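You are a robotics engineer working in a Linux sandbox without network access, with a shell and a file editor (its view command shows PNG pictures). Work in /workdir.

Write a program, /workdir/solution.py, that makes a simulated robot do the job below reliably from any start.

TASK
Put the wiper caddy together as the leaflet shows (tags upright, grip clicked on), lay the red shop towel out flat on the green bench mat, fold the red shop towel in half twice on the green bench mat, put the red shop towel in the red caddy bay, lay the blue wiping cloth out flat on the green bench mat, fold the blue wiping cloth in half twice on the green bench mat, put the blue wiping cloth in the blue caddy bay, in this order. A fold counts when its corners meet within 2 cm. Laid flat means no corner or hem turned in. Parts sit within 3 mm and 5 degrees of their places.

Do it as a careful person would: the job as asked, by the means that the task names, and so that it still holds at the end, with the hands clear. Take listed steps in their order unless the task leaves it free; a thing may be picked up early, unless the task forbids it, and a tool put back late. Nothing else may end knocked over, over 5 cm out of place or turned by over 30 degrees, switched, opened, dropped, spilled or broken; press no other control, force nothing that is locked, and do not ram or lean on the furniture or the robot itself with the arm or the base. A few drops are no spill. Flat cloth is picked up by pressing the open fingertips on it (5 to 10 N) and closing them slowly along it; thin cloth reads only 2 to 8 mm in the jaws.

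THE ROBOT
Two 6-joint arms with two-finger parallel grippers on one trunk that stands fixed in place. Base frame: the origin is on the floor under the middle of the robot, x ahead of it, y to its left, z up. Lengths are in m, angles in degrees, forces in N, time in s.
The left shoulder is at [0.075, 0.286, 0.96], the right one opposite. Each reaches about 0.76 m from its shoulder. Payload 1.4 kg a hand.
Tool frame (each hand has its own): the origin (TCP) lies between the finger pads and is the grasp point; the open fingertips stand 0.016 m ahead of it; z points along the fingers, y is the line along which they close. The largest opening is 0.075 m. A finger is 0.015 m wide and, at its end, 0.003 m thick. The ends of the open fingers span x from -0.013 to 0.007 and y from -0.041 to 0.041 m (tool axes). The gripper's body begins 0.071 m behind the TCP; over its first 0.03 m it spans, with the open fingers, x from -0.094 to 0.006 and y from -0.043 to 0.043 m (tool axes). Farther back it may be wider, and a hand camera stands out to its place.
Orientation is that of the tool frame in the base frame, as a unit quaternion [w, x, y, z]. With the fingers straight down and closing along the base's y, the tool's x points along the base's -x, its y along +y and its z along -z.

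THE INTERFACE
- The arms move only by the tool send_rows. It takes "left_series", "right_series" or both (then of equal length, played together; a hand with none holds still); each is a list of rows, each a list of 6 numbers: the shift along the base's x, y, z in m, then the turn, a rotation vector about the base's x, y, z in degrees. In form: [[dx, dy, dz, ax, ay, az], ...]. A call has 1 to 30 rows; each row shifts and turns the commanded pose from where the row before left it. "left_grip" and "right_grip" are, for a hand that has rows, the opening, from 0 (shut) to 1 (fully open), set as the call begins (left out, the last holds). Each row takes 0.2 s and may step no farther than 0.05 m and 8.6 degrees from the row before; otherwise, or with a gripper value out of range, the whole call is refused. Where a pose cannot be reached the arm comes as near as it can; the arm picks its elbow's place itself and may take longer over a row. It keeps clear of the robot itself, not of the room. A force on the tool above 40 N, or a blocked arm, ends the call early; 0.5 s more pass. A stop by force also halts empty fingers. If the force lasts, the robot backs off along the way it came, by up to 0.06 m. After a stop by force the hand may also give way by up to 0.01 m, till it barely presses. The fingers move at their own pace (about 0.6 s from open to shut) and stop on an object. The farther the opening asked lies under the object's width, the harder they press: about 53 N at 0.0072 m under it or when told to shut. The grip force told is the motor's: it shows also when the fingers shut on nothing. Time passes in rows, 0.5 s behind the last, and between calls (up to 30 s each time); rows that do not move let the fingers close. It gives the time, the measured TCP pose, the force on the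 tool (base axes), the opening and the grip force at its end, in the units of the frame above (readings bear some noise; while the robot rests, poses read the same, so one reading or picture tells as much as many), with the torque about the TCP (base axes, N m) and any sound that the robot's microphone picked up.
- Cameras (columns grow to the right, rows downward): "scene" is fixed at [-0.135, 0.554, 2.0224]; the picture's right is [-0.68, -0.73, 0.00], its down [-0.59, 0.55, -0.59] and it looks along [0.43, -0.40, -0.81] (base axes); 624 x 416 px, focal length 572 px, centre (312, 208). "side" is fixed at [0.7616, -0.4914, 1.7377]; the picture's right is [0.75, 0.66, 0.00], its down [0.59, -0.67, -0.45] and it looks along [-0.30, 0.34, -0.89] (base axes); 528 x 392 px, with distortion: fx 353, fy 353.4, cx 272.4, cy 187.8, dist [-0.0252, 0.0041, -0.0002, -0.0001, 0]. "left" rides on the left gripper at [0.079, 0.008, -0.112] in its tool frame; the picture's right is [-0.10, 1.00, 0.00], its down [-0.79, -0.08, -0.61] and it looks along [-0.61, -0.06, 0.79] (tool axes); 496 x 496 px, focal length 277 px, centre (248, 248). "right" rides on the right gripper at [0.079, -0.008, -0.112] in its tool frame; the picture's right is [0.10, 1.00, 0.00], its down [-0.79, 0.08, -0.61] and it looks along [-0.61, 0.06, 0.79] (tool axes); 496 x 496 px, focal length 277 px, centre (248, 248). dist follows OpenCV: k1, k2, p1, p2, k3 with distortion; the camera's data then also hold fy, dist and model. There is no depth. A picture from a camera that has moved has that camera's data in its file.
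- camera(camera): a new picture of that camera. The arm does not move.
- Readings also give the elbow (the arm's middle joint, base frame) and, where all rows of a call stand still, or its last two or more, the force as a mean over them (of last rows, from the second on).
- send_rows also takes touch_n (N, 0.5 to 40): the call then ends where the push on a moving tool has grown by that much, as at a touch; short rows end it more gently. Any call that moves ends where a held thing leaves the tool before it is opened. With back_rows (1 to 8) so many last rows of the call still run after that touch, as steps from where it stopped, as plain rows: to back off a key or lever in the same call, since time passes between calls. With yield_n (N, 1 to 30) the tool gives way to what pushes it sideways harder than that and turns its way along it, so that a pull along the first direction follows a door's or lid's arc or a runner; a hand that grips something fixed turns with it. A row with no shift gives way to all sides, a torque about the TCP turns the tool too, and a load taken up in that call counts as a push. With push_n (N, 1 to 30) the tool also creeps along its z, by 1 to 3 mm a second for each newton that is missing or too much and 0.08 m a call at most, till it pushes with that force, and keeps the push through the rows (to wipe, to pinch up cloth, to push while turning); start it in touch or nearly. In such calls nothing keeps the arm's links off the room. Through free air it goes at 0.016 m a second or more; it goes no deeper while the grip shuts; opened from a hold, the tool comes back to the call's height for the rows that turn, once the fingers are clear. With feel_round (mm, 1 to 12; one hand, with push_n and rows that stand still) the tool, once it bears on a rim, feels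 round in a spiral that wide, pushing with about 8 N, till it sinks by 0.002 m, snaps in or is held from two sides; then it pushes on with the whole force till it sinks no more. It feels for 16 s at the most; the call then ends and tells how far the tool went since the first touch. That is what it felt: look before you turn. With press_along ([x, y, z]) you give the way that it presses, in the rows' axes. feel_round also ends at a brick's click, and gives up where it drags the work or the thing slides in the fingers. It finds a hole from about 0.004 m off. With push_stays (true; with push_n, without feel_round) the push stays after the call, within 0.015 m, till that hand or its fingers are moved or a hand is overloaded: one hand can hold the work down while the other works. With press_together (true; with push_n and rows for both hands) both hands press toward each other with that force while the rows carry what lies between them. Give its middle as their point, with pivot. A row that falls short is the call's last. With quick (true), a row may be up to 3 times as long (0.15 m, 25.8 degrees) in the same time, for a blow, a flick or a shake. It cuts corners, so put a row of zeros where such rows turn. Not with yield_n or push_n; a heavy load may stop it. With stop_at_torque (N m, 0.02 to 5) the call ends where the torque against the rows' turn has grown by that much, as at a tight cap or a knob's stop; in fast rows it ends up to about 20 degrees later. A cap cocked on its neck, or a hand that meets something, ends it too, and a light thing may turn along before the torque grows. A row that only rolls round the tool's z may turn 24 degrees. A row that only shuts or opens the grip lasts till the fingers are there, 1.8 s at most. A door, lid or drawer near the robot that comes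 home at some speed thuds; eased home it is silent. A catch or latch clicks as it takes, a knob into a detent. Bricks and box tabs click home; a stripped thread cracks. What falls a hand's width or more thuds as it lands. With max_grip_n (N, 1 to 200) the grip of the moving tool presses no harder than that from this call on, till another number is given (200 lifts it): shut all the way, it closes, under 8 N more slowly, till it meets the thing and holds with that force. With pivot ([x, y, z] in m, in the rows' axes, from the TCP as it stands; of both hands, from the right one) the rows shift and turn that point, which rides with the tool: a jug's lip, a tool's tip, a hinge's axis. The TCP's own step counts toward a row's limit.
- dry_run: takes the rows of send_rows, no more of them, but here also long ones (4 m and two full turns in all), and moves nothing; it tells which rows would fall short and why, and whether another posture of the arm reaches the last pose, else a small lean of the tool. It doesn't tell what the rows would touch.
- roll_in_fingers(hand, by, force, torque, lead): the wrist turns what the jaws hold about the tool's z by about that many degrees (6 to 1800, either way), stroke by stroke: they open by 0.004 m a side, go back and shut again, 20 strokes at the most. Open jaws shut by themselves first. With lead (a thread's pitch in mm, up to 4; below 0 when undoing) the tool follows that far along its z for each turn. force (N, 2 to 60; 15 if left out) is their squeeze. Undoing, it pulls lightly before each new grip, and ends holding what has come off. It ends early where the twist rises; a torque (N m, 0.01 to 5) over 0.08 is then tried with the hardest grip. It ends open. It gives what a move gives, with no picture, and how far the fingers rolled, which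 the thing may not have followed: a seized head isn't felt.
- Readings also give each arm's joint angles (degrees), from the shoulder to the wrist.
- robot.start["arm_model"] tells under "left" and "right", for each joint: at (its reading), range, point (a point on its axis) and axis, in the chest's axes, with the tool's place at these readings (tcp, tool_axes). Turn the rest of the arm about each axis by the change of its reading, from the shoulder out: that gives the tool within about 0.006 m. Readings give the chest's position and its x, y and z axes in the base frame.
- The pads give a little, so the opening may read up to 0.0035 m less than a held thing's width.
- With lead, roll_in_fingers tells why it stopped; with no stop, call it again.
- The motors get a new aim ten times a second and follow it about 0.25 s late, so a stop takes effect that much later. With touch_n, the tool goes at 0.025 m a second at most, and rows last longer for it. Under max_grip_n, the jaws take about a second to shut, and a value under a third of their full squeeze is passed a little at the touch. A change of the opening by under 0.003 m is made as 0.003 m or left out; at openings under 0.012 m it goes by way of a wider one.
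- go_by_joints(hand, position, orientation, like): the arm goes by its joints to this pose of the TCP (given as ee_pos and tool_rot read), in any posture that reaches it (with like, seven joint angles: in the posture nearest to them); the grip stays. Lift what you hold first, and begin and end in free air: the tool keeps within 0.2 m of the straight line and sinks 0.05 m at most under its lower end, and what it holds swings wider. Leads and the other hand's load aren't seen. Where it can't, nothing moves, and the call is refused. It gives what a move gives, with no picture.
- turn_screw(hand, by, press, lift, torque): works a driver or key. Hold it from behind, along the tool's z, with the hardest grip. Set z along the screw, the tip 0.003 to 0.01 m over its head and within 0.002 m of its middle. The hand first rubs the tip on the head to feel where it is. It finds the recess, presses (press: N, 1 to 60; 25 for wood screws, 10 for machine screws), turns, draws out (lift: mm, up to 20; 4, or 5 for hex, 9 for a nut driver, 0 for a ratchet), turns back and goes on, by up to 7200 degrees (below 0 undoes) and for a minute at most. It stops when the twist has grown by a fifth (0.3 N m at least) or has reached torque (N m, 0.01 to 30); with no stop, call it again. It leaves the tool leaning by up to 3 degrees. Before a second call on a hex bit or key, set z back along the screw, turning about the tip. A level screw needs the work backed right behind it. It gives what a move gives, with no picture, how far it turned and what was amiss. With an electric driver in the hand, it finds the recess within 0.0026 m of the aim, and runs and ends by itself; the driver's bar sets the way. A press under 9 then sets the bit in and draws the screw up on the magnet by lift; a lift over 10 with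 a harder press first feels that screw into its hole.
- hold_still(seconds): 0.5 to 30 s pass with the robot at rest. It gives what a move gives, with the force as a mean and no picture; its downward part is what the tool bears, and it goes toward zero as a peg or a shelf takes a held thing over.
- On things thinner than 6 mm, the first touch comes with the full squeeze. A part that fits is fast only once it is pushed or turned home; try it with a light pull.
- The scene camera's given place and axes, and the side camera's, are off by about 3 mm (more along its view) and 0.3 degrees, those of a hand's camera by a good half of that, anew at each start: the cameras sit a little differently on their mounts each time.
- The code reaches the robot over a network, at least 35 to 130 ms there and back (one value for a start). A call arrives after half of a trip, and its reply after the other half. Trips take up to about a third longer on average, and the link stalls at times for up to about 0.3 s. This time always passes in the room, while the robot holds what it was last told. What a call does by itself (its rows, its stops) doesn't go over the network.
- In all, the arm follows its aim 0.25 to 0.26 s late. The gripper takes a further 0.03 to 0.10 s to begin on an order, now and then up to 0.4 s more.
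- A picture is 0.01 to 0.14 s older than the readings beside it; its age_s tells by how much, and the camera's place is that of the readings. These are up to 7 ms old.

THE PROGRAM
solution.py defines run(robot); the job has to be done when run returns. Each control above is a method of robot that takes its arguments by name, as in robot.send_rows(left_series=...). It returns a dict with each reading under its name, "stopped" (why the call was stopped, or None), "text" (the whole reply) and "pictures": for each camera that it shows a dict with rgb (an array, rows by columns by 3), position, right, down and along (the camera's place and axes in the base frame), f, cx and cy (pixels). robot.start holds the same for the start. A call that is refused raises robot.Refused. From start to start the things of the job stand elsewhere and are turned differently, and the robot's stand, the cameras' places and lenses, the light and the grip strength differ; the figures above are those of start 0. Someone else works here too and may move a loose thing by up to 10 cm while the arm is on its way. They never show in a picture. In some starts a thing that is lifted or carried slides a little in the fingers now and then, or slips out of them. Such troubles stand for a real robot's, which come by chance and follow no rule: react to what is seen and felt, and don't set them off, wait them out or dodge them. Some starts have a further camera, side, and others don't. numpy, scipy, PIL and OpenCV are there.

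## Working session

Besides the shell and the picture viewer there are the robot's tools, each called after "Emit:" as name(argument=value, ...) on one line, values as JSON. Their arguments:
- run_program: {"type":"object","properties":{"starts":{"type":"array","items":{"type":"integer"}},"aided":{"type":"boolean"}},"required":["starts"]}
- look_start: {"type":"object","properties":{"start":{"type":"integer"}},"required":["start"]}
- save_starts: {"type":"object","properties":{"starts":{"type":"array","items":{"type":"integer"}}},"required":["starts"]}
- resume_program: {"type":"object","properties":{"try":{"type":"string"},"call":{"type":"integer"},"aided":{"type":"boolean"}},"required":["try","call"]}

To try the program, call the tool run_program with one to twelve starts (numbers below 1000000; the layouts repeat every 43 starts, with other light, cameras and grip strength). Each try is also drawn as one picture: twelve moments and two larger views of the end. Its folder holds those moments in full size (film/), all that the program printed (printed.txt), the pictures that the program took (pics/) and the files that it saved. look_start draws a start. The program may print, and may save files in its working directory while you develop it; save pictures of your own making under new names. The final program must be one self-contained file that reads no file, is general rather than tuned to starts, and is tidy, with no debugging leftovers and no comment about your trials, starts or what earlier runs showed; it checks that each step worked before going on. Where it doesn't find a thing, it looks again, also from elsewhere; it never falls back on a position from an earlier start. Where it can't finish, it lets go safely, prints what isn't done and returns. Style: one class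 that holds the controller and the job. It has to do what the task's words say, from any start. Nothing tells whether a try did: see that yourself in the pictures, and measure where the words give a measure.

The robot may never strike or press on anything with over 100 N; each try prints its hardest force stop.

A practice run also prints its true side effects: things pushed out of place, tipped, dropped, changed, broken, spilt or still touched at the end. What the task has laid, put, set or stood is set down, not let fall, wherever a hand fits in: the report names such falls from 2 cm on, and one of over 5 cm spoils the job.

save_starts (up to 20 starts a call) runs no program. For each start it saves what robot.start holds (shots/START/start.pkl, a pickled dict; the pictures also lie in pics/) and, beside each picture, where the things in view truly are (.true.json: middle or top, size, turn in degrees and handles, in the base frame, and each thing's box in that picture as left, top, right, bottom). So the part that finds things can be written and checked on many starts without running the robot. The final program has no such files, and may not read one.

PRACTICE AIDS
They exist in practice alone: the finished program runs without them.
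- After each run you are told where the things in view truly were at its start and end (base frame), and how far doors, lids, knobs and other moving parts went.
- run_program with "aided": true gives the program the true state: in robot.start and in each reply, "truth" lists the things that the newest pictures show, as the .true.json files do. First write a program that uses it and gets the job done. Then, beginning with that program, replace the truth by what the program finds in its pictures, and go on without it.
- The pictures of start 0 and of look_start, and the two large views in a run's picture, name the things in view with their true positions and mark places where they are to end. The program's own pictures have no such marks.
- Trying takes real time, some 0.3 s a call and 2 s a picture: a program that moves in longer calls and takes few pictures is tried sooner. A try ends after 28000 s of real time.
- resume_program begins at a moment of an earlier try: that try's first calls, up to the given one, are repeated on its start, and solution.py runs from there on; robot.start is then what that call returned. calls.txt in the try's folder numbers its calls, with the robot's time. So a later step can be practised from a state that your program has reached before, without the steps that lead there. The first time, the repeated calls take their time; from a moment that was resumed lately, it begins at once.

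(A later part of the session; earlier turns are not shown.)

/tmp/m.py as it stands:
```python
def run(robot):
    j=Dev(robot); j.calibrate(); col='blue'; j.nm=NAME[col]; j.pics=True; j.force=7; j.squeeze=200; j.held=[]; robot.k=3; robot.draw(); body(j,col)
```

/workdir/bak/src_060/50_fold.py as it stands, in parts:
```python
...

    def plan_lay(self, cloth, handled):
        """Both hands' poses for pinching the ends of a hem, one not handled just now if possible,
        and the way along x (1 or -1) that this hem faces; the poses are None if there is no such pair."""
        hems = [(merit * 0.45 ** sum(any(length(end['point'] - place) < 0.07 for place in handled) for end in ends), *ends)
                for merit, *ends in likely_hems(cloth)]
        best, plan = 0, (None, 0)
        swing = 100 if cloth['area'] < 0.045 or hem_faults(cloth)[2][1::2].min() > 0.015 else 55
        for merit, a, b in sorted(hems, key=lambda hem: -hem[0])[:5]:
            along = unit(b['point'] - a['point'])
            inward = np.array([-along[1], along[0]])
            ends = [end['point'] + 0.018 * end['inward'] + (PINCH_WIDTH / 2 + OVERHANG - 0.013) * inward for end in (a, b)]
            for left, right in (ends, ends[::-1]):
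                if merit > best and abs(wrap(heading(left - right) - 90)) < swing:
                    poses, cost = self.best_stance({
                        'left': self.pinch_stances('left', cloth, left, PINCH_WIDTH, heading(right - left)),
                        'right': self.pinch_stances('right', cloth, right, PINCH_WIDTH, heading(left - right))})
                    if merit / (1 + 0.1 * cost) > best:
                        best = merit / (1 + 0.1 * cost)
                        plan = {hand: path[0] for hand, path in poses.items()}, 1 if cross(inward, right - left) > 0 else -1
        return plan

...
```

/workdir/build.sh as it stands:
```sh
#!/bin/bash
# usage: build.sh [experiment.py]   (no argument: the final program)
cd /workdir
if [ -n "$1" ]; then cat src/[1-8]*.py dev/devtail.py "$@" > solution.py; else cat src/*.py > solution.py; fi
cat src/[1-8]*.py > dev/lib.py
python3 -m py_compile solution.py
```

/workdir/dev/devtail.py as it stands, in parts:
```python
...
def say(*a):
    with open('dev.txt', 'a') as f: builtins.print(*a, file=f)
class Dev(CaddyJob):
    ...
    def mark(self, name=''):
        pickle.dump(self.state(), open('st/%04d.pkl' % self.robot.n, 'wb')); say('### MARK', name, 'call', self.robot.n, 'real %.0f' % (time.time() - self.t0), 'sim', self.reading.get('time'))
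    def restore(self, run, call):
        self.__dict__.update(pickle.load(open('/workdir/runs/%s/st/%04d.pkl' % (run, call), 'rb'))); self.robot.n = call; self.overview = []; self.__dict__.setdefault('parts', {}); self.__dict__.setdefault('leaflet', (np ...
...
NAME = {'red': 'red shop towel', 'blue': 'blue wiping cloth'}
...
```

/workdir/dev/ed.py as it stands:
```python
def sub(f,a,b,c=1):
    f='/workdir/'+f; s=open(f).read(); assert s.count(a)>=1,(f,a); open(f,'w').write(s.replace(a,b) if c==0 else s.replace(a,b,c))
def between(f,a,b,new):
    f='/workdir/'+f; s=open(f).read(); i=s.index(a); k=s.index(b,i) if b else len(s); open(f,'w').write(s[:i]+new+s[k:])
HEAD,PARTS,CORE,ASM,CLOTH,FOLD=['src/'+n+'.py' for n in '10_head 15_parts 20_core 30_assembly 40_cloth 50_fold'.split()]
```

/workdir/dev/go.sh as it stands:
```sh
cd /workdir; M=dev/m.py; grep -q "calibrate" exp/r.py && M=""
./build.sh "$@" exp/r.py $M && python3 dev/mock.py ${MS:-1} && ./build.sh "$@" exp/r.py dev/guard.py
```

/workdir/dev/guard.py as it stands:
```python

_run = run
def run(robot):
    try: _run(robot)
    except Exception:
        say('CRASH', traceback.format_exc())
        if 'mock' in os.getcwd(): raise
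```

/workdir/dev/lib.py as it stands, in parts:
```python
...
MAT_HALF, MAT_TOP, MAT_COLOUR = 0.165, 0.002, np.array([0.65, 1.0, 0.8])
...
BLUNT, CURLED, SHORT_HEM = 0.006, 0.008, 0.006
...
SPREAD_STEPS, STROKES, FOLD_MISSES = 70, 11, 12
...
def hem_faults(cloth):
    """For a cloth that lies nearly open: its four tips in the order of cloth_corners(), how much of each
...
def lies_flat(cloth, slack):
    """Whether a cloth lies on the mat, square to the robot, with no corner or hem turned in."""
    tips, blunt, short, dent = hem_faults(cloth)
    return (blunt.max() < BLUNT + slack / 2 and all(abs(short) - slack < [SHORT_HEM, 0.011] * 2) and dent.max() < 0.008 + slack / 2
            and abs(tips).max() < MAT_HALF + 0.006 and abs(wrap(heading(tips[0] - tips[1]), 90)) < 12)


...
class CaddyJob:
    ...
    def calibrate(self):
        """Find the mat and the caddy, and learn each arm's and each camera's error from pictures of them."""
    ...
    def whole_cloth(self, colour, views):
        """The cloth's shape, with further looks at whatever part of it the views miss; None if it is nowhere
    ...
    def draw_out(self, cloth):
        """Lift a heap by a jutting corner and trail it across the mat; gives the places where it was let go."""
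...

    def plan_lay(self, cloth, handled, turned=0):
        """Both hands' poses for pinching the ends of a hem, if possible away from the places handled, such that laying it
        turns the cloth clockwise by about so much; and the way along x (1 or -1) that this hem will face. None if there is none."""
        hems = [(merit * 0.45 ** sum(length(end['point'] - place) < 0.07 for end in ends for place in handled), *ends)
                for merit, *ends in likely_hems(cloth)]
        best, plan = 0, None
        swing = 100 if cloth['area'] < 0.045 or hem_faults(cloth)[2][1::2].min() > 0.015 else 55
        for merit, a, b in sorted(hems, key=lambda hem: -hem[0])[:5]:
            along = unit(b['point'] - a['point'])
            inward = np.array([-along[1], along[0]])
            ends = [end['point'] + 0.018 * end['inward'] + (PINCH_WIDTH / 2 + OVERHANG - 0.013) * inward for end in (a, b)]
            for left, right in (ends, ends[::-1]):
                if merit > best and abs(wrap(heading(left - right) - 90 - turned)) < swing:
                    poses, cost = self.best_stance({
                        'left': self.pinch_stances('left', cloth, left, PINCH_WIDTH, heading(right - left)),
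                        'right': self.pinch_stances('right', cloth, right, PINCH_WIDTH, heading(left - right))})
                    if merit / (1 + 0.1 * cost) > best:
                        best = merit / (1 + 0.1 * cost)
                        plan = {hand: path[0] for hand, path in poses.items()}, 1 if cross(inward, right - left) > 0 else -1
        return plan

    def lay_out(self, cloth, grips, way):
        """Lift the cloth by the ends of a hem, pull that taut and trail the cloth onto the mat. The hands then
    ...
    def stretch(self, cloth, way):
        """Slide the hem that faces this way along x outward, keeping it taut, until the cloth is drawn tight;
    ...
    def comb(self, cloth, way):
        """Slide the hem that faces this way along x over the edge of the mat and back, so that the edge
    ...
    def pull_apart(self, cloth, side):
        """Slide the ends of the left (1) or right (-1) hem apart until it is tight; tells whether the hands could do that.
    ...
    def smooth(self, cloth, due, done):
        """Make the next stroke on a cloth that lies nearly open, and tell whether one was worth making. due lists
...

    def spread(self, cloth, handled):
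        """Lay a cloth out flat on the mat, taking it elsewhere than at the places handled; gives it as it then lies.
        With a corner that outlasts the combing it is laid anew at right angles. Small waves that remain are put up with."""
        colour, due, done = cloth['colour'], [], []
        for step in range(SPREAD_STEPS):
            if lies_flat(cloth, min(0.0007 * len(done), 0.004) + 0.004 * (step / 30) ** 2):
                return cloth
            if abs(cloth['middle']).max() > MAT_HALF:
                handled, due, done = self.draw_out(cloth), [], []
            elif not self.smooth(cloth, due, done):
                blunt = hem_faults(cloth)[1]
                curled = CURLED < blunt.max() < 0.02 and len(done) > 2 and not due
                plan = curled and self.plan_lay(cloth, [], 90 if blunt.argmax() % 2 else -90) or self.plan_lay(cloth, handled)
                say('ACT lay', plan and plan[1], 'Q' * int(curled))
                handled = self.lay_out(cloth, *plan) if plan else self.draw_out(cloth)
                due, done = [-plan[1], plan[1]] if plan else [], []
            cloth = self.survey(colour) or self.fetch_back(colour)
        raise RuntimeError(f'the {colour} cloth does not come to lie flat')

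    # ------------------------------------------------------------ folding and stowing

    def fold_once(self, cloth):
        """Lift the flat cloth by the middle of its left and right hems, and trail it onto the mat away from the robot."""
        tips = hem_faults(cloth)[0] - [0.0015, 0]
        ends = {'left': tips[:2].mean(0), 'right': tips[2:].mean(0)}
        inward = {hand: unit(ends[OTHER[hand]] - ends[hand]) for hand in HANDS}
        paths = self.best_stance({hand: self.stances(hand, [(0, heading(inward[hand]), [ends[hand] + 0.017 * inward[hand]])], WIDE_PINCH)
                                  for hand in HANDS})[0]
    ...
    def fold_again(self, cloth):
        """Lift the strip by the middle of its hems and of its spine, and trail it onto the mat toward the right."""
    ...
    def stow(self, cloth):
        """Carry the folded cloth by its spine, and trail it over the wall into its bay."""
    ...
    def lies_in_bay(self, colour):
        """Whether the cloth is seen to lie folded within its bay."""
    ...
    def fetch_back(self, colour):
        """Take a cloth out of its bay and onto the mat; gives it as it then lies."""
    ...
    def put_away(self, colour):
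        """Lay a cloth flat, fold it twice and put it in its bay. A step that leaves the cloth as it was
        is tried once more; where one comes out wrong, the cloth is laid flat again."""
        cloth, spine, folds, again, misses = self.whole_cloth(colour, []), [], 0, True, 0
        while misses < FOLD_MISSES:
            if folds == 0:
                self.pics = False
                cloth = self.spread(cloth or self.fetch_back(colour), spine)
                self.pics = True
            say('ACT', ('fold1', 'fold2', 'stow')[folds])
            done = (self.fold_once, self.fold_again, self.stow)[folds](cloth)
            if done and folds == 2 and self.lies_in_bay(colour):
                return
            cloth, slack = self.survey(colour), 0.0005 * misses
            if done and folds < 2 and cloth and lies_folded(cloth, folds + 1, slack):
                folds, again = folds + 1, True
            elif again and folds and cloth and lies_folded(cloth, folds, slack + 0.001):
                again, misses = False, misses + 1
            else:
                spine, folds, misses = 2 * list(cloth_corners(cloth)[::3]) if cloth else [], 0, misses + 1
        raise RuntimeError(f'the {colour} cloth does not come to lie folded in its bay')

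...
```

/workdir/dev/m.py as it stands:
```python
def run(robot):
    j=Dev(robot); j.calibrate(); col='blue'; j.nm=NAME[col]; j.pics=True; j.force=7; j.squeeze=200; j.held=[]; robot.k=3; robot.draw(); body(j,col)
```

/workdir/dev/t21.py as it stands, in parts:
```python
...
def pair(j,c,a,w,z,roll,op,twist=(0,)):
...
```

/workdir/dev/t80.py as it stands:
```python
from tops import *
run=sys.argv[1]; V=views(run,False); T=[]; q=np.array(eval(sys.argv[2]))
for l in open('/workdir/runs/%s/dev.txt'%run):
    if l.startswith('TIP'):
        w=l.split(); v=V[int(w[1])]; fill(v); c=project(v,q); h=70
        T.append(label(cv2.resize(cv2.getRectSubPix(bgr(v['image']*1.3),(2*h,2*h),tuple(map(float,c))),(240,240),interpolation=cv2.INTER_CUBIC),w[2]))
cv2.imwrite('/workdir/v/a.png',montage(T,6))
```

Emit:
resume_program(try="057_start317", call=256, aided=true)

```text
start 317: the program ran to its end; ended at 499 s after 32 calls; force stops 0; side effects: none; picture: runs/062_start317/film.png
truly, at the start (base frame, m): divider middle [0.347, -0.5, 0.788], turned -6.0 degrees; red tag middle [0.522, -0.461, 0.781], turned -8.0 degrees; blue tag middle [0.747, -0.422, 0.781], turned -24.0 degrees; carry grip middle [0.632, -0.074, 0.753], turned -98.0 degrees; red shop towel middle [0.388, 0.307, 0.761], its own corners [[0.415, 0.32, 0.741], [0.474, 0.269, 0.751], [0.316, 0.315, 0.741], [0.346, 0.376, 0.742]], 25% lying open; green bench mat top [0.425, 0.0, 0.742], turned -90.0 degrees; red caddy bay top [0.368, -0.305, 0.744], turned -90.0 degrees; blue wiping cloth middle [0.578, 0.328, 0.762], its own corners [[0.511, 0.318, 0.741], [0.573, 0.254, 0.744], [0.602, 0.239, 0.741], [0.564, 0.438, 0.741]], 21% lying open; blue caddy bay top [0.562, -0.305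, 0.744], turned -90.0 degrees; divider stand middle [0.347, -0.5, 0.753], turned -6.0 degrees; wiper caddy middle [0.465, -0.301, 0.765], turned -90.0 degrees; first tag stand middle [0.522, -0.461, 0.753], turned -8.0 degrees
truly, at the end (base frame, m): divider middle [0.347, -0.5, 0.788], turned -6.0 degrees; red tag middle [0.522, -0.461, 0.781], turned -8.0 degrees; blue tag middle [0.747, -0.422, 0.781], turned -24.0 degrees; carry grip middle [0.632, -0.074, 0.753], turned -98.0 degrees; red shop towel middle [0.388, 0.307, 0.761], its own corners [[0.415, 0.32, 0.741], [0.474, 0.269, 0.751], [0.316, 0.315, 0.741], [0.346, 0.376, 0.742]], 25% lying open; green bench mat top [0.425, 0.0, 0.742], turned -90.0 degrees; red caddy bay top [0.368, -0.305, 0.744], turned -90.0 degrees; blue wiping cloth middle [0.412, 0.018, 0.744], its own corners [[0.549, 0.156, 0.746], [0.551, -0.119, 0.743], [0.274, -0.121, 0.747], [0.286, 0.148, 0.758]], 99% lying open; blue caddy bay top [0.562, -0.305, 0.744], turned -90.0 degrees; divider stand middle [0.347, -0.5, 0.753], turned -6.0 degrees; wiper caddy middle [0.465, -0.301, 0.765], turned -90.0 degrees; first tag stand middle [0.522, -0.461, 0.753], turned -8.0 degrees; leaflet middle [0.799, 0.082, 0.873], turned -95.0 degrees
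```

```bash
cd /workdir; grep "^TIP\|^HANG\|^TOP" runs/062_start317/dev.txt | cut -c1-120; cd dev; python3 t80.py 062_start317 "(-0.135,0.145,0.004)"
```

```text
TOP 261 blue 0.0746 1.0 [[0, 9, 0, 1], [13, 0, 3, -1], [4, 12, 3, 2]] t=466
HANG top [[124, 156, 6], [129, -120, 3], [-143, -125, 7], [-137, 142, 19]] [262. 267. 272. 276. 374. 388.]
TIP 264 end in 13 side 1 z 20 finger 15 -1 12 0.04
TIP 266 press in 19 side 2 z 22 finger 19 1 6 0.0398
TIP 268 shut in 32 side 1 z 19 finger 32 1 5 0.0022
TIP 272 up in 24 side 1 z 20 finger 40 3 65 0.0403
TOP 277 blue 0.0741 0.99 [[1, 20, 0, 1], [7, 21, 2, 0], [21, 9, 4, 2]] t=484
HANG top [[124, 156, 6], [129, -120, 3], [-143, -125, 7], [-127, 133, 20]] [252. 259. 272. 276. 360. 388.]
TIP 283 S in 5 side 3 z 18 finger 24 -28 66 0.0638
TOP 288 blue 0.0755 0.99 [[0, 10, -1, 1], [13, -2, -3, -1], [3, 14, 3, 3]] t=499
HANG top [[124, 156, 6], [126, -119, 3], [-151, -121, 7], [-139, 148, 18]] [263. 269. 275. 277. 376. 390.]
```

View /workdir/v/a.png

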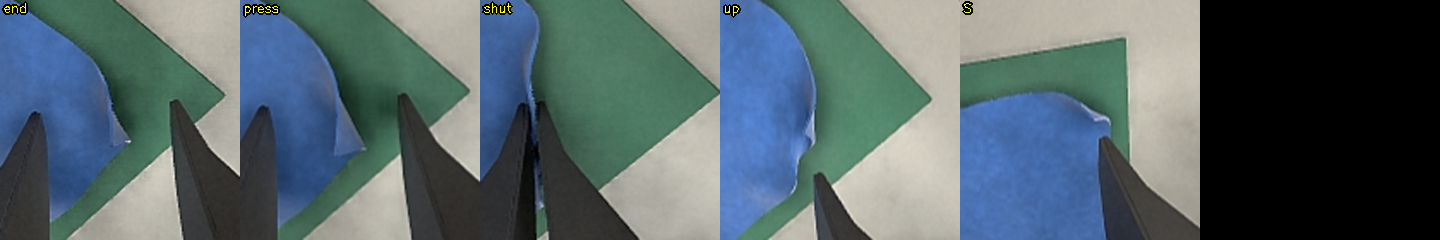

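```bash
cd /workdir; cat > /tmp/e.py <<'EOF'
from ed import *
between(FOLD,"    def plan_lay(","        hems = [(merit",'''    def plan_lay(self, cloth, handled):
        """Both hands' poses for pinching the ends of a hem, away from the places handled if possible,
        and the way along x (1 or -1) that this hem faces; the poses are None if there is no such pair."""
''')
sub(FOLD,"best, plan = 0, None","best, plan = 0, (None, 0)")
sub(FOLD,"- 90 - turned)) < swing","- 90)) < swing")
between(FOLD,"    def spread(","    # ------------------------------------------------------------ folding and stowing",'''    def spread(self, cloth, handled, turn_over):
        """Lay a cloth out flat on the mat, taking it elsewhere than at the places handled; gives it as it then lies.
        A corner that outlasts the combing may be curled up, above all a near one: then the cloth is turned over.
        Small waves that outlast the strokes are put up with."""
        colour, due, done = cloth['colour'], [], []
        for step in range(SPREAD_STEPS):
            if lies_flat(cloth, min(0.0007 * len(done), 0.004) + 0.004 * (step / 30) ** 2):
                return cloth
            if abs(cloth['middle']).max() > MAT_HALF:
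                handled, due, done = self.draw_out(cloth), [], []
            elif not self.smooth(cloth, due, done):
                blunt = hem_faults(cloth)[1]
                if len(done) > 2 and blunt.max() > CURLED:
                    turn_over = self.random.random() < (0.3, 0.85, 0.85, 0.3)[blunt.argmax()]
                grips, way = self.plan_lay(cloth, handled)
                way *= -1 if turn_over else 1
                say('ACT lay', way, 'T' * int(turn_over))
                handled = self.lay_out(cloth, grips, way) if grips else self.draw_out(cloth)
                due, done, turn_over = [-way, way] if grips else [], [], False
            cloth = self.survey(colour) or self.fetch_back(colour)
        raise RuntimeError(f'the {colour} cloth does not come to lie flat')

''')
sub(FOLD,"""        cloth, spine, folds, again, misses = self.whole_cloth(colour, []), [], 0, True, 0
""","""        cloth, spine, curled, folds, again, misses = self.whole_cloth(colour, []), [], False, 0, True, 0
""")
sub(FOLD,"""self.fetch_back(colour), spine)
""","""self.fetch_back(colour), spine, curled)
                curled = hem_faults(cloth)[1][1:3].max() > BLUNT / 2
""")
EOF
cd dev; PYTHONPATH=.:$PYTHONPATH python3 /tmp/e.py; cd ..; cat > exp/r.py <<'EOF'
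class Late(Exception): pass
def body(j,col):
    survey=j.survey; t0=j.reading['time']
    def timed(c):
        r=survey(c)
        if j.reading['time']-t0>200: raise Late
        return r
    Dev.survey=lambda self,c: timed(c)
    try:
        cloth=j.survey(col); g,w=j.plan_lay(cloth,[]); say('ACT lay',-w,'T')
        h=j.lay_out(cloth,g,-w); cloth=j.spread(j.survey(col),h,False)
        say('ACT fold1'); j.fold_once(cloth); cloth=j.survey(col); say('ACT fold2'); j.fold_again(cloth); j.survey(col)
    except Late: pass
def run(robot):
    j=Dev(robot); j.restore('057_start317',256); j.nm=NAME['blue']; body(j,'blue')
EOF
bash dev/go.sh 2>&1 | tail -3
```

```text
ok sim 238 real 33
```

Emit:
resume_program(try="057_start317", call=256, aided=true)

```text
start 317: the program ran to its end; ended at 629 s after 94 calls; force stops 0; side effects: none; picture: runs/063_start317/film.png
truly, at the start (base frame, m): divider middle [0.347, -0.5, 0.788], turned -6.0 degrees; red tag middle [0.522, -0.461, 0.781], turned -8.0 degrees; blue tag middle [0.747, -0.422, 0.781], turned -24.0 degrees; carry grip middle [0.632, -0.074, 0.753], turned -98.0 degrees; red shop towel middle [0.388, 0.307, 0.761], its own corners [[0.415, 0.32, 0.741], [0.474, 0.269, 0.751], [0.316, 0.315, 0.741], [0.346, 0.376, 0.742]], 25% lying open; green bench mat top [0.425, 0.0, 0.742], turned -90.0 degrees; red caddy bay top [0.368, -0.305, 0.744], turned -90.0 degrees; blue wiping cloth middle [0.578, 0.328, 0.762], its own corners [[0.511, 0.318, 0.741], [0.573, 0.254, 0.744], [0.602, 0.239, 0.741], [0.564, 0.438, 0.741]], 21% lying open; blue caddy bay top [0.562, -0.305, 0.744], turned -90.0 degrees; divider stand middle [0.347, -0.5, 0.753], turned -6.0 degrees; wiper caddy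 middle [0.465, -0.301, 0.765], turned -90.0 degrees; first tag stand middle [0.522, -0.461, 0.753], turned -8.0 degrees
truly, at the end (base frame, m): divider middle [0.347, -0.5, 0.788], turned -6.0 degrees; red tag middle [0.522, -0.461, 0.781], turned -8.0 degrees; blue tag middle [0.747, -0.422, 0.781], turned -24.0 degrees; carry grip middle [0.632, -0.074, 0.753], turned -98.0 degrees; red shop towel middle [0.388, 0.307, 0.761], its own corners [[0.415, 0.32, 0.741], [0.474, 0.269, 0.751], [0.316, 0.315, 0.741], [0.346, 0.376, 0.742]], 25% lying open; green bench mat top [0.425, 0.0, 0.742], turned -90.0 degrees; red caddy bay top [0.368, -0.305, 0.744], turned -90.0 degrees; blue wiping cloth middle [0.403, 0.079, 0.747], its own corners [[0.336, 0.147, 0.749], [0.344, 0.144, 0.743], [0.344, 0.149, 0.747], [0.345, 0.149, 0.752]], 27% lying open; blue caddy bay top [0.562, -0.305, 0.744], turned -90.0 degrees; wiper caddy middle [0.465, -0.301, 0.765], turned -90.0 degrees
```

```bash
cd /workdir; grep "^ACT\|^HANG\|^TOP\|NOWIPE\|STOP" runs/063_start317/dev.txt | cut -c1-100; cd dev; python3 tops.py 063 0.0022 6 317
```

```text
TOP 261 blue 0.0746 1.0 [[0, 9, 0, 1], [13, 0, 3, -1], [4, 12, 3, 2]] t=466
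HANG top [[124, 156, 6], [129, -120, 3], [-143, -125, 7], [-137, 142, 19]] [262. 267. 272. 276. 374.
ACT lay -1 T
TOP 278 blue 0.0621 0.83 [[10, -2, 1, 0], [62, 5, 42, 6], [8, 7, 5, 11]] t=504
HANG top [[-121, 129, 11], [-135, -133, 14], [62, -150, 3], [62, 117, 3]] [184. 198. 262. 267. 318. 
ACT lay 1 
TOP 293 blue 0.0660 0.85 [[10, 0, 0, -2], [44, 1, 36, 9], [9, 5, 5, 12]] t=535
HANG top [[-84, 144, 3], [-79, -128, 6], [144, -133, 4], [146, 136, 3]] [223. 230. 269. 272. 347. 35
ACT S -1
TOP 303 blue 0.0757 1.0 [[1, -1, -1, 0], [2, -4, -1, 6], [8, 1, 3, 6]] t=550
HANG top [[-134, 137, 3], [-132, -139, 5], [143, -140, 3], [140, 131, 3]] [271. 274. 275. 276. 383. 
ACT fold1
TOP 314 blue 0.0378 0.52 [[136, 275, 133, 276], [5, 2, 3, 0], 5] t=572
HANG top [[-96, 152, 9], [-90, -125, 8], [-88, -126, 3], [-94, 146, 7]] [  5.   7. 271. 272. 277. 27
ACT fold2
HANG hem [[-108, 129, 8], [-96, -113, 8], [-97, -112, 3], [-105, 126, 6]] [  5.   5. 238. 239. 241. 
TOP 350 blue 0.0186 0.27 [[140, 136, 136, 128], [4, 3, 5, 0], 3] t=629
HANG top [[-89, 147, 9], [-81, 144, 3], [-81, 149, 7], [-80, 149, 12]] [ 5.  6.  8. 10. 10. 10.]
```

View /workdir/v/a.png

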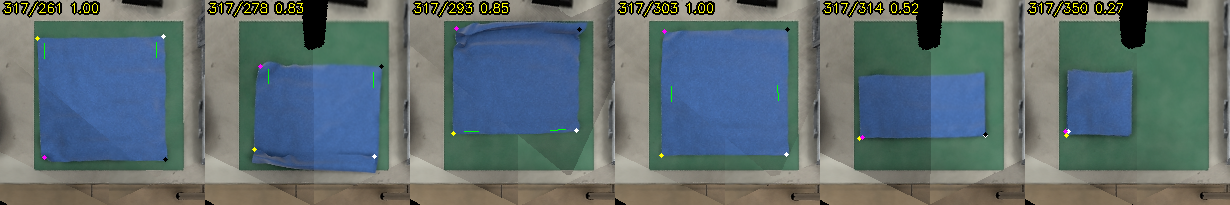

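```bash
cd /workdir; cat > exp/r.py <<'EOF'
class Late(Exception): pass
def run(robot):
    j=Dev(robot); j.calibrate(); j.mark('cal'); mock='mock' in os.getcwd()
    s=int(os.getcwd().split('start')[-1]); j.random=np.random.default_rng(s)
    survey=j.survey
    def timed(c):
        r=survey(c)
        if j.reading['time']>640 and not j.pics and not (r and lies_flat(r,0.004)) or j.reading['time']>780: raise Late
        return r
    Dev.survey=lambda self,c: timed(c)
    try:
        for col in ('red','blue')[::1-2*(s%2)]:
            j.nm=NAME[col]; say('ACT',col); j.put_away(col); say('DONE',col,j.reading['time'])
    except (Late,RuntimeError) as e:
        say('END',repr(e))
        if mock:
            cloth=survey(col)
            for w in (1,-1): print(j.stretch(cloth,w), j.comb(cloth,w), j.pull_apart(cloth,w))
            due,done=[1,-1],[]
            while j.smooth(cloth,due,done): pass
            j.fold_once(cloth); j.fold_again(cloth); j.stow(cloth); j.lies_in_bay(col); Dev.survey=lambda self,c: survey(c); j.fetch_back(col)
EOF
cp exp/r.py exp/batch064.py; bash dev/go.sh 2>&1 | tail -4; cp -r src bak/src_064
```

```text
True True True
True True True
ok sim 886 real 103
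```

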